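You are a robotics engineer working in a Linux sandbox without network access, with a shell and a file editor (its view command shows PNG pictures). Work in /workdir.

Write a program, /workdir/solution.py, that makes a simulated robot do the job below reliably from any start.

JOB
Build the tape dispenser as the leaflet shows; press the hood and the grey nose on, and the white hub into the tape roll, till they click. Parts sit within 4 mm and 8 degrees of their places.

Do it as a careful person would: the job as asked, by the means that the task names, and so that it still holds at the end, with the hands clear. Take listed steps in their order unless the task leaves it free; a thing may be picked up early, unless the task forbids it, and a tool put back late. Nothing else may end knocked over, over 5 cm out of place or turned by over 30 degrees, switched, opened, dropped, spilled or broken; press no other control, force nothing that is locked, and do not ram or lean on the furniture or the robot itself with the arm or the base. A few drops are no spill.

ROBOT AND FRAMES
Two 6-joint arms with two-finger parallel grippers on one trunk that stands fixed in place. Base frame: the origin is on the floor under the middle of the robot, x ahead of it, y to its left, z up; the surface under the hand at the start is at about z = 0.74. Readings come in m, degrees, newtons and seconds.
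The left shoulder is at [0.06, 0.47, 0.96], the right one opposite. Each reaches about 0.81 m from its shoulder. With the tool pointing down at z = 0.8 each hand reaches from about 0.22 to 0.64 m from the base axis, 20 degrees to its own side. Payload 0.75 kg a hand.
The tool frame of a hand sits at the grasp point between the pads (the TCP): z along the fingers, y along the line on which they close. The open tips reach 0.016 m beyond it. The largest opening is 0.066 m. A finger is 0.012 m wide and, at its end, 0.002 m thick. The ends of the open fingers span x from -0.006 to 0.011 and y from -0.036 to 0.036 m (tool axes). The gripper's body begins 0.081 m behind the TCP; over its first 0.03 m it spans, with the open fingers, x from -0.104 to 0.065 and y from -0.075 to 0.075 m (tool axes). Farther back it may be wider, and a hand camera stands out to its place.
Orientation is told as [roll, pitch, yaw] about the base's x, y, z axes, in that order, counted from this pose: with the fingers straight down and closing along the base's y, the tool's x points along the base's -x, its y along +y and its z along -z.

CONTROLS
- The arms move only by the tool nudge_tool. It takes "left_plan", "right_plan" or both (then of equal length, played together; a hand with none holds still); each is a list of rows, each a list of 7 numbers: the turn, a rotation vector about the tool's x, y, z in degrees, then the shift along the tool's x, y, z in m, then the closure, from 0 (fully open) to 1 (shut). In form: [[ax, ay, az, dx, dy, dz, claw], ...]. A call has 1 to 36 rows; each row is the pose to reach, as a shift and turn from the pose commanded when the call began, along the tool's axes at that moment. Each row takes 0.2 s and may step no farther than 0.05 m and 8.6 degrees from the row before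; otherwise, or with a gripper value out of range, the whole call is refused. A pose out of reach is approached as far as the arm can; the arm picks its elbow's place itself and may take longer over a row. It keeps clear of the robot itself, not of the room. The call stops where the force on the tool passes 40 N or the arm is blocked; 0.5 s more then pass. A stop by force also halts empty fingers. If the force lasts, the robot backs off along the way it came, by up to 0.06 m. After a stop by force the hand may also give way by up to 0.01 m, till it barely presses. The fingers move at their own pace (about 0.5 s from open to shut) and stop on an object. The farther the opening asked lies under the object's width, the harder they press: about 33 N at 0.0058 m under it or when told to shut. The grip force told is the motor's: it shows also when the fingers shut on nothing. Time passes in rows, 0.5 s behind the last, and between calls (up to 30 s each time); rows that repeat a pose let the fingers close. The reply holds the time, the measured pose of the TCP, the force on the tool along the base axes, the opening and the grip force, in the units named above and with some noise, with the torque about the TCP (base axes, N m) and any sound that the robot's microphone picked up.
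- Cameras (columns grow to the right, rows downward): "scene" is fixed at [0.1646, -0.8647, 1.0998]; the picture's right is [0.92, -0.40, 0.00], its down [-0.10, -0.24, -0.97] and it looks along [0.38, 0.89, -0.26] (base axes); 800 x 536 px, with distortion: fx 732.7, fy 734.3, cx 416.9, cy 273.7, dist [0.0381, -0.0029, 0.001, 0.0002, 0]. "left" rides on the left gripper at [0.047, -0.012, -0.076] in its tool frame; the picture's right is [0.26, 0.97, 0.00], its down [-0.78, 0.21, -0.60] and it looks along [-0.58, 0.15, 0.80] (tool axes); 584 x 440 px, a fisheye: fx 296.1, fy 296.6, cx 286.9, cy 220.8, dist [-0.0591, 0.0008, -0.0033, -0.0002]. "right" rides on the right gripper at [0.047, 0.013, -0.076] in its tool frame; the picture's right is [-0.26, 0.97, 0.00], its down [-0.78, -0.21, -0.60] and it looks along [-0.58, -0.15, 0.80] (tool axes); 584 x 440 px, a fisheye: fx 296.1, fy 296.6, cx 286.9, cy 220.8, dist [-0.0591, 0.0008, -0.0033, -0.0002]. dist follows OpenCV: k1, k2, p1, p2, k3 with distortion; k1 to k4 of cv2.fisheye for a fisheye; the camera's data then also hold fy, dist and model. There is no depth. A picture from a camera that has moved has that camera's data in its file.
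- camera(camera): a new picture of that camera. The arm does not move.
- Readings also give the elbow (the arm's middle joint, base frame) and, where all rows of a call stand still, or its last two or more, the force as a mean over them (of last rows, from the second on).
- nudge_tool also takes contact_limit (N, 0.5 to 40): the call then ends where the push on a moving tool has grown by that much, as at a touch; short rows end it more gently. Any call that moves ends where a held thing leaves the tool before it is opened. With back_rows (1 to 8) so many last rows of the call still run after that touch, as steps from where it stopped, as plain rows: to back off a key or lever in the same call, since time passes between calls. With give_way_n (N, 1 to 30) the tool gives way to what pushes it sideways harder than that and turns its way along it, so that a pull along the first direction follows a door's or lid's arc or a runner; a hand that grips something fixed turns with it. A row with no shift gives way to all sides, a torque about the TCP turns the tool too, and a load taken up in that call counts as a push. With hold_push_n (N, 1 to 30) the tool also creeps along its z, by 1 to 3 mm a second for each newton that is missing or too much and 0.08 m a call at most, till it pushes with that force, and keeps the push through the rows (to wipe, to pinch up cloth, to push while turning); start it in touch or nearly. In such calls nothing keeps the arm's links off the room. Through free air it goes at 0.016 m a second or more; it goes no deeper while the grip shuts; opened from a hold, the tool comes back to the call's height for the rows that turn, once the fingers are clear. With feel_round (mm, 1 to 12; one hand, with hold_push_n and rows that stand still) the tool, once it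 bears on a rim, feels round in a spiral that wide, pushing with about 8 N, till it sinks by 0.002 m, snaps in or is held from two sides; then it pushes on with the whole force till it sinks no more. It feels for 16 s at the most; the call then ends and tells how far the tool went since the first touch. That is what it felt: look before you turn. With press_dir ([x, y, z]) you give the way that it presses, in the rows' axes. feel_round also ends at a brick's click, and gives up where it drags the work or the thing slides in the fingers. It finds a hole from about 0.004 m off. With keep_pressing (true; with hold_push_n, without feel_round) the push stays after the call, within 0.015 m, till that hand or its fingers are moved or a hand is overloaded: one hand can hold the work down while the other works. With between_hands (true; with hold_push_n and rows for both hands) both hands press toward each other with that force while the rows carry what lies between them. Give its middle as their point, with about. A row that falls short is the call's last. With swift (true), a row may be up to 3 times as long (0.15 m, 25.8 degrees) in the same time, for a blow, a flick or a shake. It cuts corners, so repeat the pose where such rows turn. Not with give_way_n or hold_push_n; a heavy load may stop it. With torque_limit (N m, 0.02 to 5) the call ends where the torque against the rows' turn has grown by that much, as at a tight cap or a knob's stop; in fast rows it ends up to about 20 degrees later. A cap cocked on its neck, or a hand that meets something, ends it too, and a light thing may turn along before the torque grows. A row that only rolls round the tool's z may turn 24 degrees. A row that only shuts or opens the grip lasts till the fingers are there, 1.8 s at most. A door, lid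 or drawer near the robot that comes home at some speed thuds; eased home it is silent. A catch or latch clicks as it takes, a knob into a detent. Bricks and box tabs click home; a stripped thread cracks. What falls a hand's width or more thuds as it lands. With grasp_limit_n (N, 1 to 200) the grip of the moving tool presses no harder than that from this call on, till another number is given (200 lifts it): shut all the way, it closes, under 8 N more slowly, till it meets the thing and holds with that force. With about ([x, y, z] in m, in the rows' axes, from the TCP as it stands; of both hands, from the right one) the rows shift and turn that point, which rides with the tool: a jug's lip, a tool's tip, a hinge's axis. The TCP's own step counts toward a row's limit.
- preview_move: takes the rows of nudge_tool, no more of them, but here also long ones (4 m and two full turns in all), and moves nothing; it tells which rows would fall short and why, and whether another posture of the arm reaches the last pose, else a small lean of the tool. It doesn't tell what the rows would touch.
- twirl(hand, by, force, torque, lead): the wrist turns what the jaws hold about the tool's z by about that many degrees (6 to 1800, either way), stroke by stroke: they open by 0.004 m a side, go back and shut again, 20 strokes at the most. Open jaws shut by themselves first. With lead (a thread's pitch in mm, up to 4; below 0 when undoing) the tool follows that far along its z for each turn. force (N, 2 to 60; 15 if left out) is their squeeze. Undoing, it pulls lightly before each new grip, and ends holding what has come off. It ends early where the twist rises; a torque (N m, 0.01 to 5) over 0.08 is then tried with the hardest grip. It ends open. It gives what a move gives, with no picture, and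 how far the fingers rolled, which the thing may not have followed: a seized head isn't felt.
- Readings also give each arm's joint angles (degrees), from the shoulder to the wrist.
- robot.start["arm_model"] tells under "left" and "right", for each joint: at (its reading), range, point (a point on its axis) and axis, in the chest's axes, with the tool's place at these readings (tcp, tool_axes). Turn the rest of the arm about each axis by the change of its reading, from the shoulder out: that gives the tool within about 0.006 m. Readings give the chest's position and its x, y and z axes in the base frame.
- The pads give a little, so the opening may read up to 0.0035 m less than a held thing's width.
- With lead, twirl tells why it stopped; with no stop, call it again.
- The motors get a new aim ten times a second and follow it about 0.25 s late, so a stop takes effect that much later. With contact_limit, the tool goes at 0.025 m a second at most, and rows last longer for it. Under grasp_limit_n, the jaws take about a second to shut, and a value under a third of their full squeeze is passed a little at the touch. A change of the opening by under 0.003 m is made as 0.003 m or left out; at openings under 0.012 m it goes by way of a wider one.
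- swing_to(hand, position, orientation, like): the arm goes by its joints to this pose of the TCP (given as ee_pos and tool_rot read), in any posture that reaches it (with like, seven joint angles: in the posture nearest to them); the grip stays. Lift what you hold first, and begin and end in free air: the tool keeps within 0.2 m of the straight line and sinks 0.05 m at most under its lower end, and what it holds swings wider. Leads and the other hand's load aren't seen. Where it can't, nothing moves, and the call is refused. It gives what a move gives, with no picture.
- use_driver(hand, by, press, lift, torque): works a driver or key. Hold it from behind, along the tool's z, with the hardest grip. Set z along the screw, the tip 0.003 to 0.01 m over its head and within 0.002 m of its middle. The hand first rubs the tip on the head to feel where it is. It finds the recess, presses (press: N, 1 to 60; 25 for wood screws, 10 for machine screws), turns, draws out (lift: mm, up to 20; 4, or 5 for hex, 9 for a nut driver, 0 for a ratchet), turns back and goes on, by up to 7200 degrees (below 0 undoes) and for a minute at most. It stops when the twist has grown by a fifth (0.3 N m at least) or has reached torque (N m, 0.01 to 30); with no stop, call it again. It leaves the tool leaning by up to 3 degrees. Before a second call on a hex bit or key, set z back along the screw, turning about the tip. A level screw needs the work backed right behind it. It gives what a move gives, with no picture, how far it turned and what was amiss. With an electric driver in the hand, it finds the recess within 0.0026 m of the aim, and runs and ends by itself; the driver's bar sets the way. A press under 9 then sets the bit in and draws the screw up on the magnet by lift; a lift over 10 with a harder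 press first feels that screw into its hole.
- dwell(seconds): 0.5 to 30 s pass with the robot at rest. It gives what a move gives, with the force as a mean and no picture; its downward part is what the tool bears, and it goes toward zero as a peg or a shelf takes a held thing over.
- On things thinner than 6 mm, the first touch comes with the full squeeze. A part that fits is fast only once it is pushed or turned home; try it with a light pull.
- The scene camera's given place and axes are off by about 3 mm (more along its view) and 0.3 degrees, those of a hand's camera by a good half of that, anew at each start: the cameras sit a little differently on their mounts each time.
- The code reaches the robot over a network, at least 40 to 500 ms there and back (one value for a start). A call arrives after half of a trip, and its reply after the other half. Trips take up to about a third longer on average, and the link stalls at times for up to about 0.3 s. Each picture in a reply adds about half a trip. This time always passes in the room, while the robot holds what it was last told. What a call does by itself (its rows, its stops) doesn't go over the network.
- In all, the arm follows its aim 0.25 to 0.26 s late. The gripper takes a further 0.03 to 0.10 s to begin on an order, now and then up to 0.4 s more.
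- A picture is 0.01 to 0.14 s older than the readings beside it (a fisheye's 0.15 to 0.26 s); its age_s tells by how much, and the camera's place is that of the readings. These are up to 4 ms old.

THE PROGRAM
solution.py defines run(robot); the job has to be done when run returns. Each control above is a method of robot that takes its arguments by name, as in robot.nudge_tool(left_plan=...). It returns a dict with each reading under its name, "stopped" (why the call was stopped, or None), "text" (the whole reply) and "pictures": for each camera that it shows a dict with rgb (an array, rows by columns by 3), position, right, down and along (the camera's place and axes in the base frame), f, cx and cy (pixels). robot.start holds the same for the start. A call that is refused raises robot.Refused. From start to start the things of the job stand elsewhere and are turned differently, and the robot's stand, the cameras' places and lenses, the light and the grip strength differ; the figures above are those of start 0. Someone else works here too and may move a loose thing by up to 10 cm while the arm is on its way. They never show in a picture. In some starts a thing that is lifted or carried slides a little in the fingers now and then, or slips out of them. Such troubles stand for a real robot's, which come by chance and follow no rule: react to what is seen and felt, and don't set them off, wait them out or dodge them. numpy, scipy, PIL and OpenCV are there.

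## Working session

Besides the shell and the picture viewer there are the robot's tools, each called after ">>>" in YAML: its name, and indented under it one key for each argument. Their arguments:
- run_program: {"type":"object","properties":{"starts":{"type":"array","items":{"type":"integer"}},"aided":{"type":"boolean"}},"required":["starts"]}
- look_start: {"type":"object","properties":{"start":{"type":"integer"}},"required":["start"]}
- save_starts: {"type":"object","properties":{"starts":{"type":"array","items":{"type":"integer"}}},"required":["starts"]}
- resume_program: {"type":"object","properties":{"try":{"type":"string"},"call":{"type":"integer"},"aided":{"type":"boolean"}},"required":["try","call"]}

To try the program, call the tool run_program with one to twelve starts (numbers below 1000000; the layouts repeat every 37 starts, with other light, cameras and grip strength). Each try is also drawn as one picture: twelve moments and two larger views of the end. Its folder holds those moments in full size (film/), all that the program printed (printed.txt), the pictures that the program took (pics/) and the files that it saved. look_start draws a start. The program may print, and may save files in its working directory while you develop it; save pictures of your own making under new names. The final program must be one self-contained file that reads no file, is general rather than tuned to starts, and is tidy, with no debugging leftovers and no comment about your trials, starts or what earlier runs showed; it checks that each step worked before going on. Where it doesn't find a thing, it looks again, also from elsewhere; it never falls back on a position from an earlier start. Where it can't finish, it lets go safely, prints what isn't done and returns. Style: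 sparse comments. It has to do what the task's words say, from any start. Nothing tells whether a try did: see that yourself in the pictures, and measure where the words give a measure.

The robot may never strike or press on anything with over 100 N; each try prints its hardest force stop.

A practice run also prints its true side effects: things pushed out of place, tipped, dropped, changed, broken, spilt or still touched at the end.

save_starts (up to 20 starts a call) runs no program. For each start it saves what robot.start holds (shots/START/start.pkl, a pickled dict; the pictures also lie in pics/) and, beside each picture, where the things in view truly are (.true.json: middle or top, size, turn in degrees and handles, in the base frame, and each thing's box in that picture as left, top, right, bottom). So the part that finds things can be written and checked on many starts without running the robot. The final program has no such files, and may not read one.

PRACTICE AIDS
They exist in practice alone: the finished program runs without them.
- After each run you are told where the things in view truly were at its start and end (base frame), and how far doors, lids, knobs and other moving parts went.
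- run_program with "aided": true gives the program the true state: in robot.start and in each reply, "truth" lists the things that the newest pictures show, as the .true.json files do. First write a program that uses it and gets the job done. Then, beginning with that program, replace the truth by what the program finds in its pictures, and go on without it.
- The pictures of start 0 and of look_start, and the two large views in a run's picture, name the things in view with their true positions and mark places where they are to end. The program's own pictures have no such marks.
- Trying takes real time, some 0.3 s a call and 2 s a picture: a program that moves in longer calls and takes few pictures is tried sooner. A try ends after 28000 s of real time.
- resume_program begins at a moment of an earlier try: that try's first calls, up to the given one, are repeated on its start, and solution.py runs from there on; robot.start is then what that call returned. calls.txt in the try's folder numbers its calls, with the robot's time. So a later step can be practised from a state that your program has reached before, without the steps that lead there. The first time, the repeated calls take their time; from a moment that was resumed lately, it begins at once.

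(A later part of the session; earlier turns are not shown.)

```bash
cd /workdir && cat src/b_models.py src/f_parts.py
```

```text
# ---------------------------------------------------------------- the things, in mm
# The work frame has its origin on the board under the middle of the dispenser's base.

ANY, HIDDEN, BLUE, WOOD, BROWN, TABLE, WHITE, TAPE, YELLOW, IRON, GREY, CAP, BLACK = range(13)
# Lowest and highest tint of each paint, counted from the board's wood.
TINTS = np.array([[(-9, -9, -9), (9, 9, 9)], [(-9, -9, -9), (9, 9, 9)],
                  [(-1.8, 0.55, -0.45), (0.3, 3, -0.08)], [(-1, -0.12, -0.05), (0.7, 0.2, 0.04)],
                  [(-1.8, -0.4, -0.1), (0.1, 0.2, 0.04)], [(-0.9, 0.25, -0.08), (0.7, 0.55, 0.03)],
                  [(-0.7, 0.1, -0.08), (0.9, 0.55, 0.03)], [(-0.9, -0.25, -0.03), (0.7, 0.4, 0.15)],
                  [(-1, -1.2, 0.12), (0.6, -0.2, 0.5)], [(-1.7, 0.08, -0.12), (-0.25, 0.6, 0.02)],
                  [(-1.9, 0.12, -0.1), (0.4, 0.6, 0.03)], [(-1.5, 0.12, -0.1), (0.4, 0.6, 0.03)],
                  [(-2.6, 0.05, -0.12), (-0.3, 0.6, 0.06)]])
TINT_DOUBT = np.array([0.35, 0.15, 0.08])
WOOD_TINT = np.array([5.0, -0.5, 0.06])
HERE = np.eye(4)
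SIDEWAYS = pose(R=np.array([Y, Z, X]).T)
SIGNS = (1, -1)


def at(x, y, z, R=None):
    return pose(np.array([x, y, z]) * MM, R)


def box(xs, ys, zs, paint=HIDDEN):
    return Hull(list(itertools.product(xs, ys, zs)), paint)


TABLE_LEVEL = -9 * MM
TABLE_EDGE = 0.24
TABLE_TOP = Shape(box((-900, 900), (-1500, 1500), (-60, -9), TABLE))
BOARD = Shape(block(280, 640, -9, 0, WOOD, -40, spacing=2))
HOLDERS = Shape(
    *[block(7.6, 13.9, 0, 5.8, BROWN, a * 38, b * 90.25) for a in SIGNS for b in SIGNS],
    *[block(21.5, 7.6, 0, 5.8, BROWN, a * 31.05, b * 101) for a in SIGNS for b in SIGNS],
    block(57.8, 104.6, 0, 6.7, BROWN, 30, -220, holes=[rectangle(42.7, 26.6, 30, y) for y in (-190, -250)]),
    block(57.8, 104.6, 0, 2, BROWN, 30, -220),
    block(84.8, 99.8, 0, 14, BROWN, 10, 220),
    block(16.5, 8.5, 0, 6.8, BROWN, -120, -150),
    Prism(circle(103.8, -115, 210), 0, 26.7, BROWN, holes=[circle(80, -115, 210)]),
    block(29, 29, 0, 21, BROWN, -115, 70),
    block(7.7, 25.6, 0, 3.7, BROWN, -120, -65),
    *[block(3.6, 4, 0, 13.7, BROWN, -120 + a * 17.5, -65 + b * 5.25) for a in SIGNS for b in SIGNS])
BASE = Shape(block(66, 192, 0, 6, BLUE),
             block(66, 192, 6, 22, BLUE, holes=[rectangle(7, 81.3, x, 42) for x in (-19, 19)]
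                   + [rectangle(41.7, 25.6, 0, y) for y in (-38, -70)]))
WEIGHT = Shape(block(40, 24, -18, 18, IRON, bevel=1))
FORK = [(16 + y, z) for y, z in mirrored([(8, 26), (8, 42), (5.1, 42), (3.1, 37.4), (3.1, 32)])]
HOOD = Shape(block(48, 64, 0, 22, BLUE, holes=[rectangle(42, 58)], bevel=(0, 0, 2)), block(48, 64, 22, 26, BLUE, bevel=(0, 2, 2)),
             block(18, 10, 26, 37.8, BLUE, 0, -18, bevel=(0, 1, 1)),
             *[Prism(FORK, x - 2, x + 2, BLUE, frame=SIDEWAYS) for x in (-17, 17)])
NOSE = Shape(block(25, 17, -12.5, 3.5, GREY, holes=[rectangle(19, 11)], bevel=(0, 1, 1)), block(25, 17, 3.5, 12.5, CAP, bevel=(1, 1.5, 1.5)))
ROLLER = Shape(Prism(circle(14, sides=20), -13, 13, YELLOW, frame=SIDEWAYS, bevel=(0.7, 0.7, 0)),
               Prism(circle(4.5, sides=16), -21, 21, GREY, frame=SIDEWAYS))
PLATE = Shape(Prism(mirrored([(40, -41), (40, -1), (16, 41), (7, 41), (3.75, 36), (3.75, 25)]), -3, 3, BLUE, frame=SIDEWAYS))
HUB = Shape(Prism(circle(81), 7, 9.6, WHITE), Prism(circle(76), -2, 7, WHITE), Prism(circle(72), -7, -2, WHITE),
            Prism(circle(13.7, sides=20), -14.5, 14.5, WHITE), Prism(circle(5.8, sides=16), -27, 27, WHITE))
ROLL = Shape(Prism(circle(94), -7, 7, TAPE, holes=[circle(76.2)]))
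WHEEL = Shape(*HUB.solids, *ROLL.solids)
LEANING = pose(R=rot(Y * 30 * DEG)) @ SIDEWAYS
LEAFLET = Shape(block(420, 300, 0, 3, WHITE, 0, 156, frame=LEANING, spacing=2),
                block(184, 63.5, -0.1, 0, BLUE, -101, 52, frame=LEANING, spacing=2))
LEAFLET_STAND = Shape(Hull([(x, y, z) for x, z in ((1, 0), (200, 0), (156, 267)) for y in (-210, 210)], HIDDEN))
NEIGHBOURS = Shape(*[box((30, 500), (sign * 430, sign * 900), (-9, 50)) for sign in SIGNS])
PLATFORM = Shape(box((-300, 180), (-620, 620), (600, 845)), *[box((-30, 130), (y - 70, y + 70), (845, 1000)) for y in (-470, 470)])


def finger(sign):
    tip = [(x, sign * y, z) for z, xs, ys in ((16.2, (-0.8, 9.2), (0, 1.3)), (-34, (-18.8, 18.8), (4.9, 24.7))) for x in xs for y in ys]
    profile = (-21, -33), (21, -33), (28, -39), (32, -46), (32, -53), (28, -60), (-27, -50), (-27, -58), (-21, -80), (21, -80)
    knuckle = [(x, sign * y, z) for x, z in profile for y in (4.1 - (z + 34) * 0.04, 28)]
    return Shape(Hull(tip, BLACK, with_edges=True), Hull(knuckle, HIDDEN))


FINGERS = [finger(sign) for sign in SIGNS]
HAND = Shape(box((-20, 20), (-62, 62), (-81, -62)), box((-20, 20), (-76, 76), (-107, -81)), box((-34, 34), (-76, 76), (-108, -100)),
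             Hull([(x, y, z) for x, z in ((20, -79), (54, -69), (65, -80), (56, -93), (20, -91)) for y in (-24, 24)], HIDDEN),
             box((-36, 22), (-32, 32), (-200, -107)),
             Hull([(x, y, z) for x, z in ((-36, -106), (-104, -93), (-119, -114), (-76, -138), (-36, -127)) for y in (-24, 24)], HIDDEN))
HAND_CORNERS = np.vstack([HAND.solids[k].points for k in (1, 3, 5)])


def fingers(gap, tool=HERE):
    return [(shape, tool @ pose(Y * sign * gap / 2)) for shape, sign in zip(FINGERS, SIGNS)]


# ---------------------------------------------------------------- parts and grasps

TIP = np.array([4.2, 0, 16.2]) * MM
FINGER_POINTS = [np.vstack([(P := f.solids[0].surface(3))[P[:, 2] > -8 * MM], f.solids[0].surface(7), f.solids[1].surface(12)]) for f in FINGERS]
BODY_POINTS = np.vstack([s.surface(16) for s in HAND.solids])
QUARTER_X, QUARTER_Y, HALF_X, HALF_Y, HALF_Z = (rot(axis * a * DEG) for axis, a in ((X, 90), (Y, 90), (X, 180), (Y, 180), (Z, 180)))
UPRIGHT = np.eye(3)
LOOKALIKES = [UPRIGHT, QUARTER_X, QUARTER_Y, QUARTER_Y.T, rot(Z * 90 * DEG), HALF_X, HALF_Y]


def finger_points(gap):
    return np.vstack([P + Y * sign * gap / 2 for P, sign in zip(FINGER_POINTS, SIGNS)])


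def spins(axis, step):
    return [rot(axis * a * DEG) for a in range(0, 360, step)]


class Grasp:
    """The tool's pose in a part's frame. The finger tips reach so many mm past the spot."""

    def __init__(self, spot, closing, approach, width, past, cost=0.0):
        R = np.array([np.cross(closing, approach), closing, approach]).T
        self.tool = pose((np.array(spot) + approach * past) * MM - R @ TIP, R)
        self.width = self.least = width * MM
        self.cost, self.turn = cost, None

    def moved_to(self, tool):
        other = copy.copy(self)
        other.tool = tool
        return other

    def askew(self, axis, angle, shape):
        """The same grasp with the hand turned about an axis through the part, so that the pads meet it at an angle."""
        other = self.moved_to(pose(R=rot(axis * angle)) @ self.tool)
        other.width, other.least = np.ptp(shape.points @ other.tool[:3, 1]), self.width
        other.cost, other.turn = self.cost + 2 + (angle / (12 * DEG)) ** 2, axis * angle
        return other

    def opening(self, room=14):
        return min(self.width + room * MM, FULL_GAP)


def across(closing, width, spots, pasts=((6, 0),), cost=0.0, step=10):
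    """Grasps on two parallel faces, from all round."""
    first = np.roll(closing, 1)
    return [Grasp(spot, sign * closing, R @ first, width, past, cost + more)
            for spot in spots for past, more in pasts for R in spins(closing, step) for sign in SIGNS]


def by_corners(size, inset, cost):
    """Shallow grasps on a block, with the finger tips only so far inside its nearest edges."""
    return [Grasp(-np.clip(2.5 * approach, -1, 1) * (np.array(size) / 2 - inset), sign * closing, approach, closing @ size, 0, cost)
            for closing in (X, Y, Z) for approach in (R @ rot(closing * 5 * DEG) @ np.roll(closing, 1) for R in spins(closing, 10)) for sign in SIGNS]


def round_rod(axis, width, spot, past, leans, step):
    """Grasps on a rod, leaning by so many degrees from its axis."""
    first = np.roll(axis, 1)
    return [Grasp(spot, R @ first, -rot(R @ first * lean * DEG) @ axis, width, past, cost) for R in spins(axis, step) for lean, cost in leans]


class Kind:
    """A shape with its grasps, the turns that leave it the same, and the ways in which it can lie."""

    def __init__(self, shape, paint, grasps, same, rests, stands=0, axis=None, load=0.0, plainness=0.45):
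        self.shape, self.paint, self.same, self.rests, self.stands, self.axis = shape, paint, same, rests, rests[:stands], axis
        self.load, self.plainness = load, plainness
        self.grasps = [g for g in grasps if shape.distance(apply(g.tool, finger_points(g.width + 4 * MM)), 2 * MM).min() > 0.5 * MM]
        self.middle = (shape.points.min(0) + shape.points.max(0)) / 2
        self.radius = np.linalg.norm(shape.points - self.middle, axis=1).max()

    def lying(self, R, x, y, floor):
        """Its pose with its middle over a place, turned by R and resting on a level floor."""
        place = np.array([x, y, 0]) - R @ self.middle
        place[2] = floor - (self.shape.points @ R[2]).min()
        return pose(place, R)

    def spun_like(self, T, other):
        """A round part's pose, turned about its axis to be nearest to another."""
        if self.axis is None:
            return T
        a, b = np.roll(self.axis, 1), np.roll(self.axis, 2)
        R = T[:3, :3].T @ other[:3, :3]
        return T @ pose(R=rot(self.axis * np.arctan2(b @ R @ a - a @ R @ b, a @ R @ a + b @ R @ b)))


def kinds():
    either = ((6, 0), (2.5, 0.7))
    axle = round_rod(Z, 5.8, (0, 0, 21), 5, [(0, 0), (12, 0.3), (-12, 0.3), (24, 1), (-24, 1)], 20)
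    rim = [Grasp(R @ (33, 0, 1.3), sign * Z, -R @ X, 16.6, 6) for R in spins(Z, 10) for sign in SIGNS]
    barrel = [grasp for a in range(40, 141, 10) for depth, more in ((4, 0), (2.3, 0.8))
              for grasp in round_rod(X, 14, (0, 0, 0), (depth - 3.5 * abs(np.cos(a * DEG))) / np.sin(a * DEG), [(a, abs(a - 90) / 60 + more)], 10)]
    return dict(
        base=Kind(BASE, BLUE, [], [UPRIGHT], []),
        weight=Kind(WEIGHT, IRON, across(X, 40, [(0, 0, 9), (0, 0, -9)]) + across(Y, 24, [(0, 0, 9), (0, 0, -9)], cost=0.3)
                    + across(Z, 36, [(0, 0, 0)], cost=0.3) + by_corners((40, 24, 36), 9, 1.5),
                    [UPRIGHT, HALF_X, HALF_Y, HALF_Z], [(UPRIGHT, 180), (QUARTER_X, 180), (QUARTER_Y, 180)], 2, load=2.6),
        hood=Kind(HOOD, BLUE, across(X, 48, [(0, 0, 14)]) + across(X, 48, [(0, -12, 14), (0, 12, 14)], cost=0.8),
                  [UPRIGHT], [(UPRIGHT, 360)], 1),
        nose=Kind(NOSE, GREY, across(X, 25, [(0, 0, 2)], either) + across(Y, 17, [(0, 0, 2)], either, cost=0.3) + across(Z, 25, [(0, 0, 0)], either, cost=1),
                  [UPRIGHT, HALF_Z], [(QUARTER_X, 360), (UPRIGHT, 180), (QUARTER_Y, 360), (HALF_X, 180)], 2, plainness=0.3),
        roller=Kind(ROLLER, YELLOW, barrel, [R @ flip for R in spins(X, 10) for flip in (UPRIGHT, HALF_Z)], [(UPRIGHT, 180)], axis=X),
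        plate=Kind(PLATE, BLUE, across(X, 6, [(0, 0, 14)]) + across(X, 6, [(0, y, 12) for y in (-14, 14)], cost=0.4)
                   + across(X, 6, [(0, y, 0) for y in (-26, 26)], cost=1.2), [UPRIGHT, HALF_Z], [(QUARTER_Y, 360)]),
        hub=Kind(HUB, WHITE, axle, spins(Z, 20), [], axis=Z),
        roll=Kind(ROLL, TAPE, [], spins(Z, 20), [(UPRIGHT, 1)], axis=Z),
        wheel=Kind(WHEEL, WHITE, axle + rim, spins(Z, 10), [], axis=Z, load=0.8))


class Part:
    """Its pose in the work frame is None while unknown. Its grip is its pose in the tool that holds it."""

    def __init__(self, name, kind, place=None):
        self.name, self.kind, self.shape, self.pose = name, kind, kind.shape, place
        self.grip = self.grasp = self.seat = None
        self.sure, self.clicked, self.pushes, self.failed = place is not None, False, 0, []

    @property
    def middle(self):
        return apply(self.pose, self.kind.middle)


class Seat:
    """A part's place on its host. The part comes from above, over the last mm of depth with so many mm of play.
    It may be left to drop the very last mm."""

    def __init__(self, host, place, depth, play, clicks=False, drop=0):
        self.host, self.place, self.depth, self.play, self.clicks, self.drop = host, place, depth * MM, play * MM, clicks, drop * MM

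    def goals(self, part):
        return [self.host.pose @ self.place @ pose(R=R) for R in part.kind.same]

    def home(self, part, place):
        """The pose in this seat that is most like another."""
        return part.kind.spun_like(min(self.goals(part), key=lambda T: -np.trace(T[:3, :3].T @ place[:3, :3])), place)

    def miss(self, part, place):
        home = self.home(part, place)
        return difference(place, home, apply(home, part.kind.middle))

    def holds(self, part, place):
        """Whether the part lies in here at that pose, though it may have yet to click."""
        miss, room = self.miss(part, place), 0.6 * self.depth if self.clicks and not part.clicked else 3 * MM
        return np.hypot(*miss[:2]) < 3 * MM and abs(miss[2]) < room and np.linalg.norm(miss[3:]) < 6 * DEG
```

```bash
cd /workdir && cat src/c_vision.py
```

```text
# ---------------------------------------------------------------- pictures

ON_A_LEVEL = np.array([1, 1, 0.03, 0.03, 0.03, 1])
PLAY = spread(0.7 * ON_A_LEVEL[:3], 0.35 * ON_A_LEVEL[3:])


class View:
    """A picture, with its lens and the pose of its camera."""

    def __init__(self, picture):
        self.focal = np.array([picture["f"], picture.get("fy", picture["f"])])
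        self.middle = np.array([picture["cx"], picture["cy"]])
        self.dist = np.r_[np.array(picture.get("dist", []), float), np.zeros(5)][:5]
        self.fisheye = picture.get("model") == "fisheye"
        u, _, vt = np.linalg.svd(np.array([picture["right"], picture["down"], picture["along"]]).T)
        self.told = pose(picture["position"], u @ vt)
        self.pose = self.told
        self.rgb = np.asarray(picture["rgb"])[..., :3].astype(np.float32)
        self.size = np.array(self.rgb.shape[1::-1])
        self.hiding, self.others, self.located, self.arm = [], [], False, None
        self.balance = WOOD_TINT

    def project(self, P):
        """Pixels of points that are given in the camera's frame."""
        k = self.dist
        if self.fisheye:
            r = np.hypot(P[..., 0], P[..., 1]) + 1e-12
            a = np.minimum(np.arctan2(r, P[..., 2]), 1.45)
            a2 = a * a
            scale = a * (1 + a2 * (k[0] + a2 * (k[1] + a2 * (k[2] + a2 * k[3])))) / r
            return P[..., :2] * scale[..., None] * self.focal + self.middle
        x, y = (np.clip(P[..., i] / np.maximum(P[..., 2], 1e-6), -1.5, 1.5) for i in (0, 1))
        r2 = x * x + y * y
        s = 1 + r2 * (k[0] + r2 * (k[1] + r2 * k[4]))
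        bent = np.stack([x * s + 2 * k[2] * x * y + k[3] * (r2 + 2 * x * x),
                         y * s + k[2] * (r2 + 2 * y * y) + 2 * k[3] * x * y], -1)
        return bent * self.focal + self.middle

    def pixels(self, P):
        return self.project(apply(inv(self.pose), P))

    def rays(self, uv):
        K = np.array([[self.focal[0], 0, self.middle[0]], [0, self.focal[1], self.middle[1]], [0, 0, 1]])
        uv = np.ascontiguousarray(uv, float).reshape(-1, 1, 2)
        xy = cv2.fisheye.undistortPoints(uv, K, self.dist[:4]) if self.fisheye else cv2.undistortPoints(uv, K, self.dist)
        return unit(np.c_[xy[:, 0], np.ones(len(xy))]) @ self.pose[:3, :3].T

    def covers(self, uv, margin=3):
        inside = np.all((uv > margin) & (uv < self.size - 1 - margin), axis=-1)
        if self.fisheye:
            inside &= np.linalg.norm(uv - self.middle, axis=-1) < 0.98 * self.focal[0] - margin
        return inside

    def sharpness(self, distance):
        return np.clip(self.focal[0] / distance / 500 - 1, 0, 1)

    def meets(self, uv, things):
        """What the pixels should show, with the hand that carries the camera."""
        return cast(self.pose[:3, 3], self.rays(uv), [*things, *((s, self.pose @ T) for s, T in self.hiding)])

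    def set_balance(self, things):
        uv = np.mgrid[8:self.size[0]:16, 8:self.size[1]:16].reshape(2, -1).T.astype(float)
        uv = uv[self.covers(uv, 10)]
        tint = tints(self.sample(uv[self.meets(uv, things)[2] == WOOD]))
        tint = tint[np.abs(tint[:, 1] - WOOD_TINT[1]) < 0.25]
        if len(tint) > 12:
            self.balance = np.median(tint, 0)

    def colour_match(self, points, paints, poses):
        """How well painted points agree with the picture, under each of many poses."""
        tint = tints(cv2.GaussianBlur(self.rgb, (0, 0), 1)) - self.balance
        seen_from = (inv(self.pose) @ poses).astype(np.float32)
        score = np.zeros(len(poses))
        for paint in np.unique(paints):
            P = points[paints == paint].astype(np.float32) @ seen_from[:, :3, :3].transpose(0, 2, 1) + seen_from[:, None, :3, 3]
            uv = self.project(P)
            like = cv2.GaussianBlur(looks_like(tint, paint).astype(np.float32) ** 2, (0, 0), 2)
            score += np.where(self.covers(uv), self.sample(uv, like), 0.25).mean(1)
        return score

    def strangeness(self, things):
        """Maps, a third in size: where bare board or table should show, how unlike it they look, and their tint."""
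        uv = np.mgrid[1:self.size[1]:3, 1:self.size[0]:3][::-1].transpose(1, 2, 0).astype(float)
        paint, inside = np.zeros(uv.shape[:2], np.uint8), self.covers(uv, 8)
        paint[inside] = self.meets(uv[inside], things)[2]
        tint = (tints(self.sample(uv, cv2.blur(self.rgb, (3, 3)))) - self.balance).astype(np.float32)
        odd = np.zeros(paint.shape, np.float32)
        for ground in (WOOD, TABLE):
            bare = paint == ground
            weight = (bare * looks_like(tint, ground) ** 2).astype(np.float32)
            for _ in range(3):
                usual = cv2.GaussianBlur(tint * weight[..., None], (0, 0), 12) / (cv2.GaussianBlur(weight, (0, 0), 12)[..., None] + 1e-9)
                off = (((tint - usual) / np.float32([0.25, 0.12, 0.1])) ** 2).sum(-1)
                weight = bare / (1 + off) ** 2
            odd[bare] = (off / (1 + off))[bare]
        return cv2.erode(np.isin(paint, (WOOD, TABLE)).astype(np.float32), np.ones((2, 2))), odd, tint

    def unrest(self, place, radius, things):
        """How much the colour varies, round a place, within each face that the things should show."""
        grid = np.mgrid[-1:1:36j, -1:1:36j].reshape(2, -1).T
        uv = self.pixels(place) + grid[np.hypot(*grid.T) < 1] * radius * self.focal[0] / np.linalg.norm(place - self.pose[:3, 3])
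        uv = uv[self.covers(uv)]
        _, normal, paint, _ = self.meets(uv, things)
        face = np.unique(np.c_[paint, np.rint(1.5 * normal)].astype(int), axis=0, return_inverse=True)[1].ravel()
        tint = tints(self.sample(uv)) / (0.15, 0.1, 0.06)
        usual = np.array([np.median(tint[face == k], 0) for k in range(face.max() + 1)])
        off = ((tint - usual[face]) ** 2).sum(1)
        return (off / (1 + off))[paint > HIDDEN].sum() / len(grid)

    def sample(self, uv, image=None):
        image = self.rgb if image is None else image
        flat = uv.reshape(-1, 2).astype(np.float32)
        padded = np.zeros((len(flat) // 1024 * 1024 + 1024, 2), np.float32)
        padded[:len(flat)] = flat
        out = cv2.remap(image, padded.reshape(-1, 1024, 2), None, cv2.INTER_LINEAR, borderMode=cv2.BORDER_REPLICATE)
        return out.reshape(len(padded), -1)[:len(flat)].reshape(uv.shape[:-1] + image.shape[2:])


def cast(origin, rays, things):
    """Depth, normal, paint and index of what each ray meets first among (shape, pose) pairs."""
    depth, normal = np.full(len(rays), 9.0), np.zeros((len(rays), 3))
    paint, which = np.full(len(rays), ANY), np.full(len(rays), -1)
    for index, (shape, T) in enumerate(things):
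        R = T[:3, :3]
        o, d = (origin - T[:3, 3]) @ R, rays @ R
        to = shape.centres - o
        tangent2 = (to * to).sum(1) - shape.radii ** 2
        near = d @ to.T >= np.where(tangent2 > 0, np.sqrt(np.abs(tangent2)), -9)
        for k in np.flatnonzero(near.any(0)):
            rows = np.flatnonzero(near[:, k])
            t, n = shape.solids[k].cast(o, d[rows])
            nearer = t < depth[rows]
            rows = rows[nearer]
            depth[rows], normal[rows] = t[nearer], n[nearer] @ R.T
            paint[rows], which[rows] = shape.solids[k].paint, index
    return depth, normal, paint, which


def painted_points(things, direction, low, high, each=40):
    """Some points of each paint that the things show to rays along the direction, within a box."""
    rng = np.random.default_rng(0)
    origin = (np.array(low) + high) / 2 * MM - 5 * np.array(direction)
    rays = unit(rng.uniform(low, high, (20000, 3)) * MM - origin)
    depth, _, paint, _ = cast(origin, rays, things)
    rows = np.concatenate([np.flatnonzero(paint == p)[:each] for p in np.unique(paint[paint > HIDDEN])])
    return origin + rays[rows] * depth[rows, None], paint[rows]


def flat_poses(xs, ys, yaws, z):
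    """A grid of poses, from ranges in mm and degrees."""
    turns = np.array([pose(R=rot(Z * a * DEG)) for a in np.arange(*yaws)])
    places = np.array([(x, y, z) for x in np.arange(*xs) for y in np.arange(*ys)]) * MM
    poses = np.tile(turns, (len(places), 1, 1, 1))
    poses[..., :3, 3] = places[:, None]
    return poses.reshape(-1, 4, 4)


class Contour:
    """The points of the things' edges that a view should show."""

    def __init__(self, view, things, others=(), step=4.0):
        eye = view.pose[:3, 3]
        rows = np.vstack([np.c_[apply(T, s.edges[:, :3]), (s.edges[:, 3:12].reshape(-1, 3) @ T[:3, :3].T).reshape(-1, 9),
                                s.edges[:, 12], np.full(len(s.edges), k)] for k, (s, T) in enumerate(things)])
        sight = rows[:, :3] - eye
        front1, front2 = ((rows[:, k:k + 3] * sight).sum(1) < 0 for k in (6, 9))
        crease = (rows[:, 6:9] * rows[:, 9:12]).sum(1) < 0.9
        rows = rows[(front1 != front2) | (front1 & crease)]
        uv = view.pixels(rows[:, :3])
        run = view.pixels(rows[:, :3] + rows[:, 3:6]) - uv
        length = np.linalg.norm(run, axis=1) * view.covers(uv)
        keep = np.diff(np.floor(np.cumsum(length) / step), prepend=0) > 0
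        rows, uv, along = rows[keep], uv[keep], unit(run[keep])
        across = np.c_[-along[:, 1], along[:, 0]]
        self.count = 0
        if not len(rows):
            return
        P = rows[:, :3]
        beside = uv + np.array([-2.0, -0.3, 0.3, 2.0])[:, None, None] * across
        rays, met = view.rays(beside), view.meets(beside, [*things, *others])
        depth, normal, paint, which = (m.reshape((4, len(P)) + m.shape[1:]) for m in met)
        off = ((eye + rays.reshape(4, -1, 3) * depth[..., None] - P) * normal).sum(2)

        def same(a, b):
            return (paint[a] == paint[b]) & ((which[a] < 0) | (((normal[a] * normal[b]).sum(1) > 0.9) & (np.abs(off[a] - off[b]) < 0.8 * MM)))

        distance = np.linalg.norm(P - eye, axis=1)
        own = (which[1:3] == rows[:, 13]) & (np.abs(off[1:3]) < 0.3 * MM)
        free = own | (depth[1:3] > distance - 1.5 * MM)
        keep = own.any(0) & free.all(0) & ~same(1, 2) & (paint != HIDDEN).all(0)
        clean = same(0, 1) & same(2, 3)

        # A bevelled edge shows a little inside the sharp one.
        n1, n2, bevel = rows[:, 6:9], rows[:, 9:12], rows[:, 12:13]
        mid = unit(n1 + n2)
        grazing = unit(np.cross(rows[:, 3:6], P - eye))
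        grazing *= np.sign((grazing * mid).sum(1))[:, None]
        outline = ~own.all(0) | (((n1 * (P - eye)).sum(1) < 0) != ((n2 * (P - eye)).sum(1) < 0))
        P = P + bevel * (np.where(outline[:, None], grazing, mid) - mid / (mid * n1).sum(1, keepdims=True))
        blur = np.where(outline, 0.1, 0.6) * bevel[:, 0] * view.focal[0] / distance

        self.count = int(keep.sum())
        self.points, self.along, self.across = P[keep], along[keep], across[keep]
        self.uv = view.pixels(self.points)
        self.paints = np.c_[np.where(clean, paint[1], paint[0]), np.where(clean, paint[2], paint[3])][keep]
        self.noise = np.hypot(np.where(clean, 0.4, 1.0), blur)[keep]
        self.owner = rows[keep, 13].astype(int)
        self.outline = outline[keep]
        self.view = view

    def jacobian(self, pivot):
        """Pixels across the edge for each part of a step of the things."""
        g = np.stack([((self.view.pixels(self.points + 1e-5 * a) - self.uv) * self.across).sum(1) / 1e-5 for a in (X, Y, Z)], 1)
        return np.c_[g, np.cross(self.points - pivot, g)]

    def find(self, reach):
        """Looks across each edge: offsets and merits of the likely matches."""
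        s = np.arange(-reach - 3, reach + 4.0)
        lines = self.uv[:, None] + s[:, None] * self.across[:, None]
        colour = sum(self.view.sample(lines + t * self.along[:, None]) for t in (-1.2, 0, 1.2)) / 3
        slope = np.linalg.norm(colour[:, 2:] - colour[:, :-2], axis=2)
        a, b, c = slope[:, 1:-3], slope[:, 2:-2], slope[:, 3:-1]
        offset = s[3:-3] + np.clip(0.5 * (a - c) / np.minimum(a - 2 * b + c, -1e-6), -0.5, 0.5)
        contrast = b / (colour[:, 3:-3].mean(2) * 0.06 + 5)
        merit = np.where((b >= a) & (b > c) & self.view.covers(lines[:, 3:-3]), contrast ** 2 / (1 + contrast ** 2), 0)
        tint = tints(colour) - self.view.balance
        merit *= looks_like(tint[:, :-6], self.paints[:, :1]) * looks_like(tint[:, 6:], self.paints[:, 1:])
        return offset, merit


def tints(rgb):
    """Log brightness, blue against red, green against both."""
    r, g, b = np.moveaxis(np.log(rgb + 8), -1, 0)
    return np.stack([(r + g + b) / 3, b - r, g - (r + b) / 2], -1)


def looks_like(tint, paint):
    beyond = np.maximum(np.maximum(TINTS[paint, 0] - tint, tint - TINTS[paint, 1]), 0) / TINT_DOUBT
    return 1 / (1 + (beyond ** 2).sum(-1))


def match(offset, merit, J, noise, cov, prior_step, rng):
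    """The step that lays the edges on their matches, its covariance, and each edge's support."""
    reach = offset.shape[1] // 2
    blur = max(1.0, reach / 6)
    starts = [np.zeros(len(cov))]
    if reach > 4:
        table = cv2.GaussianBlur(merit.astype(np.float32), (2 * int(3 * blur) + 1, 1), blur) * blur * 2.5
        table = np.pad(np.log1p(np.minimum(table, 1) * 3), ((0, 0), (1, 1)))
        some = rng.permutation(len(J))[:250]
        root = np.linalg.cholesky(cov)
        draws = rng.normal(size=(1500, len(cov))) * rng.uniform(0.3, 1.3, (1500, 1))
        steps = prior_step + draws @ root.T
        columns = np.clip(np.rint(steps @ J[some].T).astype(int) + reach + 1, 0, 2 * reach + 2)
        starts += list(steps[np.argsort(-table[some, columns].sum(1))[:5]])
    best = np.argsort(-merit, axis=1)[:, :5]
    offset, merit = np.take_along_axis(offset, best, 1), np.take_along_axis(merit, best, 1)
    known = np.linalg.inv(cov)
    results = []
    for step in starts:
        for width in np.r_[np.geomspace(1.5 * blur, 0.4, 9), 0.3, 0.3]:
            variance = noise ** 2 + width ** 2
            residual = offset - (J @ step)[:, None]
            like = merit * np.exp(-0.5 * residual ** 2 / variance[:, None])
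            share = like / (like.sum(1, keepdims=True) + 0.15)
            info = (J * (0.25 * share.sum(1) / variance)[:, None]).T @ J + known
            step = step + np.linalg.solve(info, J.T @ (0.25 * (share * residual).sum(1) / variance) + known @ (prior_step - step))
        score = 0.25 * np.log1p(like.sum(1) / 0.15).sum() - 0.5 * (step - prior_step) @ known @ (step - prior_step)
        results.append((score, step, np.linalg.inv(info), like.max(1)))
    return max(results, key=lambda r: r[0])[1:]


class Fit:
    """Fits things, as one rigid group, to views. The prior is a covariance of a step about the pivot.
    So many of the first things as are loose may also slide together against the rest."""

    def __init__(self, views, things, others, cov, pivot, step=4.0, rounds=3, loose=0):
        self.move, self.slide, self.cov, self.quality, self.count = HERE, HERE, cov, 0.0, 0
        rng = np.random.default_rng(0)
        prior = block_diag(cov, PLAY) if loose else cov
        for turn in range(rounds):
            moved = [(shape, self.move @ (self.slide if k < loose else HERE) @ T) for k, (shape, T) in enumerate(things)]
            contours = [c for c in (Contour(v, moved, others, step) for v in views) if c.count]
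            if sum(c.count for c in contours) < 8:
                self.quality, self.count = 0.0, 0
                return
            centre = apply(self.move, pivot)
            J, home = np.vstack([c.jacobian(centre) for c in contours]), difference(HERE, self.move, centre)
            if loose:
                J = np.c_[J, np.vstack([c.jacobian(self.move[:3, 3]) * (c.owner < loose)[:, None] for c in contours])]
                home = np.r_[home, difference(HERE, self.slide, np.zeros(3))]
            doubt = np.sqrt(np.percentile(((J @ prior) * J).sum(1), 80))
            reach = int(np.clip(2.5 * doubt / 2.5 ** turn + 3, 4, 30)) if turn < rounds - 1 else 4
            offset, merit = (np.vstack(part) for part in zip(*(c.find(reach) for c in contours)))
            change, left, support = match(offset, merit, J, np.concatenate([c.noise for c in contours]), prior, home, rng)
            self.move, self.cov = motion(change[:6], centre) @ self.move, left[:6, :6]
            if loose:
                self.slide = motion(change[6:], np.zeros(3)) @ self.slide
            self.count, self.quality = len(J), float(support.mean())
```

```bash
cd /workdir && cat src/g_bench.py src/i_find.py
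```

```text
# ---------------------------------------------------------------- the bench: where things are

GOOD_FIT = 0.45
GROUND = [(TABLE_TOP, HERE), (BOARD, HERE), (HOLDERS, HERE)]


def peaks(scores, places, apart, count):
    """Indices of the best scores whose places lie apart."""
    chosen, scores = [], np.array(scores, float)
    while len(chosen) < count and np.isfinite(scores.max()):
        chosen.append(scores.argmax())
        scores[np.linalg.norm(places - places[chosen[-1]], axis=1) < apart] = -np.inf
    return chosen


def nearest(P, things, within):
    """The least distance from points to the things, up to a limit."""
    best = within
    for shape, T in things:
        local = apply(inv(T), P)
        local = local[np.all((local > shape.low - best) & (local < shape.high + best), axis=1)]
        if len(local):
            best = min(best, shape.distance(local, max(best, MM)).min())
    return best


def floor_at(P):
    return np.where(BOARD.solids[0].distance(np.c_[P[:, :2], np.full(len(P), -4 * MM)]) < 0, 0, TABLE_LEVEL)


def hover_height(shape, T):
    """How far the shape is above the board and the table."""
    P = apply(T, np.vstack([shape.points, shape.edges[::2, :3]]))
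    return np.minimum(BOARD.solids[0].distance(P), P[:, 2] - TABLE_LEVEL).min()


def resting(kind, R, place):
    T = kind.lying(R, *place[:2], 0)
    for _ in range(3):
        T = shifted(T, -Z * hover_height(kind.shape, T))
    return T


def leans_at(place, radius):
    """The turns by which a thing may lean at a place, as it lies over the board's edge."""
    beyond = np.abs(place[:2] - (-0.04, 0)) - (0.14, 0.32)
    k = beyond.argmax()
    outward = np.eye(3)[k] * np.sign(place[k])
    return [UPRIGHT] + [rot(np.cross(Z, outward) * np.arcsin(min(0.45, 7.5 * MM / radius)))] * int(-6 * MM < beyond[k] < radius)


def seam_clarity(T, views):
    """How plainly the views show the line between the nose's cap and its socket, from 0 to 1."""
    z, along = np.arange(-1.5, 8.6, 0.25), np.linspace(-0.7, 0.7, 11)[:, None]
    total, weights = 0.0, 0.3
    for view, out in itertools.product(views, (X, -X, Y, -Y)):
        P = apply(T, ((out + along * np.cross(Z, out)) * (12.5, 8.5, 0) + z[:, None, None] * Z) * MM)
        uv, sight = view.pixels(P), view.pose[:3, 3] - P[20, 5]
        facing = unit(sight) @ T[:3, :3] @ out
        if facing > 0.3 and view.covers(uv).all() and (view.meets(uv[20], [])[2] == ANY).all():
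            profile = tints(view.sample(uv))[..., 0].mean(1)
            ripple = np.abs(profile - gaussian_filter1d(profile, 4))[14:27].max()
            weight = facing * min(1.0, view.focal[0] / np.linalg.norm(sight) / 2000) ** 2
            total, weights = total + weight * ripple ** 2 / (ripple ** 2 + 0.02 ** 2), weights + weight
    return total / weights


def level(T, height=0.0):
    return pose(np.r_[T[:2, 3], height], about_z(np.arctan2(T[1, 0], T[0, 0])))


class Bench:
    def __init__(self, robot):
        self.robot, self.kinds = robot, kinds()
        k = self.kinds
        self.weights, self.hood, self.nose = [Part("weight", k["weight"]) for _ in range(2)], Part("hood", k["hood"]), Part("nose", k["nose"])
        self.roller = Part("roller", k["roller"], at(-120, -65.3, 11))
        self.plates = [Part("side plate", k["plate"], at(x, 220, 43)) for x in (-14, 34)]
        self.hub, self.roll = Part("hub", k["hub"], at(-115, 70, 29)), Part("tape roll", k["roll"], at(-115, 210, 30))
        self.base, self.wheel, self.roll.sure = Part("base", k["base"], HERE), Part("hub with the roll", k["wheel"]), False
        self.parts = [self.base, *self.weights, self.hood, self.nose, self.roller, *self.plates, self.hub, self.roll]
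        self.built, self.leaflet, self.arms, self.furniture = [self.base], None, [], []
        self.table_edge, self.scene = 0.0, None
        self.marks = painted_points(self.things(), -Z, (-210, -350, 0), (130, 350, 0), 30)

    def things(self, *without):
        """All that is known to stand on the table, beginning with what is built."""
        parts = self.built + [p for p in self.parts if p not in self.built]
        return [(p.shape, p.pose) for p in parts if p.pose is not None and p.grip is None and p not in without] + GROUND

    def clutter(self, but=None):
        """What may be in the way of a view or a hand, besides the things."""
        found = list(self.furniture)
        for arm in self.arms:
            if arm is not but:
                found += [(HAND, arm.tool), *fingers(arm.gap, arm.tool)] + ([(arm.held.shape, arm.tool @ arm.held.grip)] if arm.held else [])
        return found

    def find_board(self, scene):
        """The work frame in the robot's frame, or None."""
        poses = flat_poses((330, 680, 10), (-250, 260, 10), (-20, 21, 4), 749)
        scene.pose = scene.told
        for k in peaks(scene.colour_match(*self.marks, poses), poses[:, :3, 3], 0.03, 3):
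            scene.pose = inv(poses[k]) @ scene.told
            scene.set_balance(self.things())
            fit = Fit([scene], self.things(), [], spread((12, 12, 2), (0.3, 0.3, 3)), np.zeros(3), rounds=4)
            if fit.quality > GOOD_FIT:
                scene.pose = inv(fit.move) @ scene.pose
                return level(poses[k] @ fit.move, poses[k][2, 3])
        return None

    def find_leaflet(self, views):
        marks = painted_points([(LEAFLET, HERE)], X, (0, -210, 0), (0, 20, 100), 50)
        poses = flat_poses((90, 300, 8), (-250, 260, 8), (-30, 31, 5), -9)
        fits = []
        for k in peaks(sum(v.colour_match(*marks, poses) for v in views), poses[:, :3, 3], 0.025, 5):
            fit = Fit(views, [(LEAFLET, poses[k])], self.things(), spread(12 * ON_A_LEVEL[:3], 5 * ON_A_LEVEL[3:]), apply(poses[k], -0.1 * Y), rounds=4)
            fits.append((fit.quality, k, fit.move @ poses[k]))
            if fit.quality > 0.62:
                break
        quality, _, place = max(fits)
        if quality > GOOD_FIT:
            self.leaflet = place
            self.furniture.append((LEAFLET_STAND, place))

    def locate(self, arm, view):
        """Finds from the things in a hand's picture where its camera truly is. Tells whether it could."""
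        things, others, tcp = self.things(), self.clutter(arm), arm.tool[:3, 3]
        view.set_balance(things)
        guess, doubt = view.pose, 3 * arm.tool_doubt() + spread(1, 0.2)
        fit = Fit([view], things, others, doubt, tcp, rounds=4 if doubt[3, 3] > DEG ** 2 else 3, loose=len(self.built))
        if fit.quality < 0.55:
            draws = np.random.default_rng(0).multivariate_normal(np.zeros(6), doubt + spread(4, 1), 1500)
            moves = np.array([motion(step, tcp) for step in draws])
            view.pose = inv(moves[view.colour_match(*self.marks, moves).argmax()]) @ guess
            second = Fit([view], things, others, spread(5, 1.5), tcp, rounds=4, loose=len(self.built))
            fit, view.pose = (second, view.pose) if second.quality > fit.quality + 0.08 else (fit, guess)
        view.located = fit.quality > GOOD_FIT and fit.count > 60
        if view.located:
            view.pose = inv(fit.move) @ view.pose
            view.set_balance(things)
            for part in self.built:
                part.pose = level(fit.slide) @ part.pose
            arm.learn(view.pose @ inv(arm.mount), fit.cov + spread(0.15, 0.04))
            arm.balance = view.balance
        view.others, view.fit = others, fit
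        return view.located

    def look(self, arm):
        view = arm.picture()
        self.locate(arm, view)
        return view

    def look_on(self):
        """A new picture of the scene camera."""
        view = View(self.robot.camera(camera="scene")["pictures"]["scene"])
        view.pose, view.balance, view.others = self.scene.pose, self.scene.balance, self.clutter()
        view.pose = inv(Fit([view], self.things(), view.others, spread(2, 0.3), np.zeros(3)).move) @ view.pose
        return view

    def align_camera(self, arm, views):
        """Corrects the camera's place on the hand by where the open fingers show."""
        if not views:
            return
        poses = [v.pose for v in views]
        for view in views:
            view.pose, view.hiding = arm.told_mount, []
        fit = Fit(views, fingers(FULL_GAP), [], spread(1.8, 0.18), arm.told_mount[:3, 3])
        if fit.quality > 0.3:
            arm.mount = inv(fit.move) @ arm.told_mount
        for view, T in zip(views, poses):
            view.pose, view.hiding = T, fingers(FULL_GAP, inv(arm.mount))

    def fit_part(self, part, place, views, cov, rounds=3):
        fit = Fit(views, [(part.shape, place)], self.things(part) + self.furniture, cov, apply(place, part.kind.middle), step=2.5, rounds=rounds)
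        fit.pose = part.kind.spun_like(fit.move @ place, place)
        return fit

    def fit_grip(self, arm, view, shift, turn):
        """Measures how the held part sits in the fingers: within so many mm and degrees as before, or slid. Gives the fit's quality."""
        part, tool = arm.held, view.pose @ inv(arm.mount)
        axes, place, view.hiding = np.kron(np.eye(2), tool[:3, :3]), tool @ part.grip, view.hiding[:2]
        fit, slid = (Fit([view], [(part.shape, place)], self.things() + view.others, axes @ cov @ axes.T, apply(tool, TIP), 2.5, rounds)
                     for cov, rounds in ((spread(shift, turn), 3), (spread((4, 1, 4), (4, 12, 4)), 4)))
        fit = slid if slid.quality > fit.quality + 0.06 else fit
        trace('  grip', round(fit.quality, 2), fit.count, 'SLID' * (fit is slid), fmt(difference(inv(tool) @ fit.move @ place, part.grip, TIP)), 'loc', round(view.fit.quality, 2), 'gap', arm.gap)  # DEV
        if fit.quality > 0.3:
            part.grip = part.kind.spun_like(inv(tool) @ fit.move @ place, part.grip)
        view.hiding = view.hiding + [(part.shape, inv(arm.mount) @ part.grip)]
        return fit.quality

    def lay_flat(self, part, fit, views):
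        """Fits again on the level floor, if the part lies on it."""
        kind, R, middle = part.kind, fit.pose[:3, :3], apply(fit.pose, part.kind.middle)
        up = R @ (np.sign(R[2]) * (np.abs(R[2]) == np.abs(R[2]).max()))
        flat = resting(kind, rot(unit(np.cross(up, Z)) * angle_between(up, Z)) @ R, middle)
        props = [thing for thing in self.things(part) if thing[0] not in (BOARD, TABLE_TOP)]
        may_lean = len(leans_at(middle, kind.radius)) > 1 or nearest(apply(fit.pose, part.shape.edges[:, :3]), props, 2 * MM) < 2 * MM
        if angle_between(up, Z) > (7 if may_lean else 16) * DEG or abs(apply(flat, kind.middle)[2] - middle[2]) > 4 * MM:
            return fit
        second = self.fit_part(part, flat, views, spread((2, 2, 0.5), 3 * ON_A_LEVEL[3:]), 2)
        return second if second.quality > fit.quality - (0.035 if may_lean else 0.25) else fit

    def clearance(self, part, place):
        """How far the part would be from all other things."""
        return nearest(apply(place, np.vstack([part.shape.points, part.shape.edges[::2, :3]])), self.things(part), 0.03)

    def dropped(self, part, place):
        """The part's pose, let straight down till it touches."""
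        for _ in range(25):
            room = self.clearance(part, place)
            if room < 0.2 * MM:
                break
            place = shifted(place, -Z * room)
        return place

    def free_spots(self, part):
        """Places on the board where the part can stand, with the room round each."""
        spots = np.array([(x, y, 0) for x in range(-150, 90, 15) for y in range(-290, 300, 15)]) * MM
        ring = np.c_[circle(2 * part.kind.radius, sides=12), np.full(12, 4 * MM)]
        things = [thing for thing in self.things(part) + self.furniture if thing[0] not in (BOARD, TABLE_TOP)]
        spots = spots[np.all(np.abs(spots[:, :2] - (-0.04, 0)) < np.array([0.135, 0.315]) - part.kind.radius, axis=1)]
        return spots, np.array([nearest(np.vstack([spot + ring, spot + ring * (0.4, 0.4, 1)]), things, 0.04) for spot in spots])

    def floor_grid(self, step):
        """Places on the table, so many mm apart, and the number of their rows."""
        xs, ys = np.arange(max(-290, self.table_edge / MM), 200, step) * MM, np.arange(-450, 420, step) * MM
        return np.stack(np.meshgrid(xs, ys, [0], indexing="ij"), -1).reshape(-1, 3), len(xs)

    def sight(self, view, P):
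        """How well a view shows each of some places on the table, from 0 to 1."""
        uv = view.pixels(P)
        distance, inside = np.linalg.norm(P - view.pose[:3, 3], axis=1), view.covers(uv, 20)
        inside[inside] = view.meets(uv[inside], self.things() + view.others)[0] > distance[inside] - 0.03
        return inside * view.sharpness(distance)

    def suspects(self, part, views, count):
        """Places at which several views show something of the part's colour that is not yet known."""
        P, rows = self.floor_grid(4)
        thick = np.ptp(part.shape.points, axis=0).min()
        P[:, 2] = floor_at(P) + 0.55 * min(thick, 0.026)
        total, weight = np.zeros(len(P)), np.full(len(P), 0.3)
        for view in views:
            bare, odd, tint = view.strangeness(self.things(part) + view.others)
            uv = view.pixels(P)
            seen = view.sample((uv - 1) / 3, bare) * view.covers(uv, 8)
            like = view.sample((uv - 1) / 3, (odd * looks_like(tint, part.kind.paint)).astype(np.float32))
            total, weight = total + seen * np.sqrt(like), weight + seen
        score = cv2.GaussianBlur(((total / weight) ** 2).reshape(rows, -1), (0, 0), part.kind.radius / (14 * MM)).ravel()
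        return [P[k] for k in peaks(np.where(score > 0.15, score, -np.inf), P, 1.4 * part.kind.radius, count)]

    def identify(self, part, place, views, likely=()):
        """The best fit of the part near a place, over the ways in which it can lie. None if the views don't show the place."""
        kind, things = part.kind, self.things(part) + self.furniture
        views = [v for v in views if v.covers(v.pixels(place), 8) and v.meets(v.pixels(place[None]), v.others)[2][0] == ANY]
        views = sorted(views, key=lambda v: np.linalg.norm(v.pose[:3, 3] - place) / v.focal[0])[:4]
        if not views:
            return None

        def unrest(*more):
            return sum(v.unrest(place, 1.25 * kind.radius, [*more, *things]) for v in views)

        def best(guesses, cov, rounds, count):
            fits = [self.fit_part(part, T, views, cov, rounds) for T in guesses]
            for fit in fits:
                fit.gain = 1 - unrest((part.shape, fit.pose)) / bare
                fit.score = fit.quality + fit.gain - min(0.3, 30 * max(0, abs(self.clearance(part, fit.pose)) - 1.5 * MM))
                fit.score += 0.5 * seam_clarity(fit.pose, views) if part is self.nose else 0
            return sorted(fits, key=lambda f: -f.score)[:count]

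        bare = unrest() + 1e-6
        guesses = [resting(kind, lean @ about_z(a * DEG) @ R, place) for R, period in kind.rests for a in range(0, period, 30)
                   for lean in leans_at(place, kind.radius)]
        guesses += [T for T in likely if np.linalg.norm(apply(T, kind.middle) - place) < 0.04]
        fits = best(guesses, spread((5, 5, 2), (5, 5, 10)), 1, 5)
        fits = best([f.pose for f in fits], spread(3, 6), 3, 1)
        x, y, _ = apply(fits[0].pose, kind.middle)
        turned = [resting(kind, fits[0].pose[:3, :3] @ R, np.array([x, y, 0])) for R in LOOKALIKES]
        fit = max(fits + best(turned, spread(2.5, 5), 3, 1), key=lambda f: f.score)
        flat = self.lay_flat(part, fit, views)
        flat.gain, flat.score = fit.gain, fit.score
        return flat


# ---------------------------------------------------------------- looking for things

CONVINCING = 0.85


class Failure(Exception):
    """The job can't go on."""


class Finder:
    def __init__(self, bench, planner):
        self.robot, self.bench, self.planner, self.views = bench.robot, bench, planner, []

    def get_bearings(self):
        """Finds the board and the leaflet, and how each arm and its camera truly stand."""
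        robot, bench = self.robot, self.bench
        scene = View(robot.start["pictures"]["scene"])
        origin = bench.find_board(scene)
        arms = [Arm(robot, side, HERE if origin is None else origin) for side in PARKED]
        hidden = origin is None
        if hidden:
            for arm in arms:
                arm.swing(arm.chain.solve(PARKED[arm.side]))
            scene = View(robot.camera(camera="scene")["pictures"]["scene"])
            origin = bench.find_board(scene)
        if origin is None:
            raise Failure("the work board is not in sight")
        bench.arms, bench.scene, self.views = arms, scene, [scene]
        bench.furniture, bench.table_edge = [(PLATFORM, inv(origin)), (NEIGHBOURS, HERE)], TABLE_EDGE - origin[0, 3]
        for arm in arms:
            arm.to_work = inv(origin)
        for arm in arms:
            view = arm.picture() if hidden else arm.place_view(View(robot.start["pictures"][arm.side]))
            bench.align_camera(arm, [view])
            view.pose = arm.tool @ arm.mount
            self.views += [view] * bench.locate(arm, view)
        scene.others = bench.clutter()
        bench.find_leaflet(self.views)
        for arm in arms:
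            arm.swing(arm.chain.solve(PARKED[arm.side]))

    def look_from(self, arm, tool):
        self.planner.make_room(arm)
        self.planner.travel(arm, tool, gap=FULL_GAP)
        view = self.bench.look(arm)
        return [view] * view.located

    def look_round(self, place, distance, across=None, turn=0.0):
        """Pictures of a place from two sides."""
        arm = min(self.bench.arms, key=lambda a: np.linalg.norm(a.shoulder - place))
        self.planner.make_room(arm)
        outward, views = unit((place - arm.shoulder) * (1, 1, 0)), []
        across = about_z(turn) @ (np.cross(Z, outward) if across is None else across)
        for sign in SIGNS:
            tool = self.planner.viewpoint(arm, place, distance, sign * 0.7 * across + 0.2 * outward - Z)
            views += [] if tool is None else self.look_from(arm, tool)
        return views

    def survey(self, near=None):
        """Takes picture after picture, each from where most of the table is yet unseen. Yields how much that was."""
        bench, last = self.bench, None
        P = bench.floor_grid(20)[0]
        wanted = 0.25 + 0.75 * (BOARD.distance(P, 0.1) < 0.07)
        if near is not None:
            wanted += 10 * np.exp(-((P - near)[:, :2] ** 2).sum(1) / 0.1 ** 2)
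        wanted *= np.all([shape.distance(apply(inv(T), P)) > 0 for shape, T in bench.furniture], axis=0) / wanted.sum()
        views = list(self.views)
        for _ in range(14):
            for view in views:
                wanted *= 0.3 ** bench.sight(view, P)
            options = [(*self.planner.lookout(arm, P, wanted), arm) for arm in bench.arms]
            tool, gain, last = max(options, key=lambda option: option[1] * (1.5 if option[2] is last else 1))
            if tool is None:
                return
            views = self.look_from(last, tool)
            self.views += views
            trace('survey', last.side, round(gain, 3), round(wanted.sum(), 3), len(views))  # DEV
            yield gain

    def candidates(self, part):
        fits = [self.bench.identify(part, place, self.views) for place in self.bench.suspects(part, self.views, 3)]
        trace(part.name, 'candidates', [(round(f.score, 2), round(f.quality, 2), (apply(f.pose, part.kind.middle) * 1e3).round()) for f in fits if f])  # DEV
        return sorted((f for f in fits if f and f.score > 0.65 * CONVINCING), key=lambda f: -f.score)

    def take_stock(self, parts):
        bench = self.bench
        for gain in self.survey():
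            if gain < 0.035:
                break
        for arm in bench.arms:
            bench.align_camera(arm, [view for view in self.views if view.arm is arm])
        if bench.leaflet is None:
            bench.find_leaflet(self.views)
        for part in parts:
            part.pose = next((fit.pose for fit in self.candidates(part)), None)

    def inspect(self, part, guesses=(), turn=0.0):
        """Looks at the place of a part from near by. Tells whether it is there."""
        bench, place = self.bench, part.middle
        lengthwise = part.pose[:3, 2] if part is bench.nose and abs(part.pose[2, 2]) < 0.7 else None
        views = self.look_round(place, 0.125 + part.kind.radius, lengthwise, turn)
        fit = bench.identify(part, place, views, [part.pose, *guesses])
        trace(' inspect', part.name, len(views), fit and (round(fit.score, 2), round(fit.quality, 2), fit.count, fmt(difference(fit.pose, part.pose, place))))  # DEV
        part.sure = fit is not None and fit.score > CONVINCING
        part.pose = fit.pose if part.sure else None
        self.views += views
        return part.sure

    def find(self, part, guesses=()):
        """Looks for a part where it was last, then farther and farther round."""
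        near, self.views, tried = None if part.pose is None else part.middle, [], []
        if near is not None and self.inspect(part, guesses):
            return
        self.views.append(self.bench.look_on())
        for _ in self.survey(near):
            for fit in self.candidates(part)[:2]:
                before = sum(np.linalg.norm(place - fit.pose[:3, 3]) < part.kind.radius for place in tried)
                if before < (3 if fit.score > CONVINCING else 1):
                    part.pose = fit.pose
                    tried.append(fit.pose[:3, 3])
                    if self.inspect(part, guesses, before * 60 * DEG):
                        return
        raise Failure(f"the {part.name} is not to be found")
```

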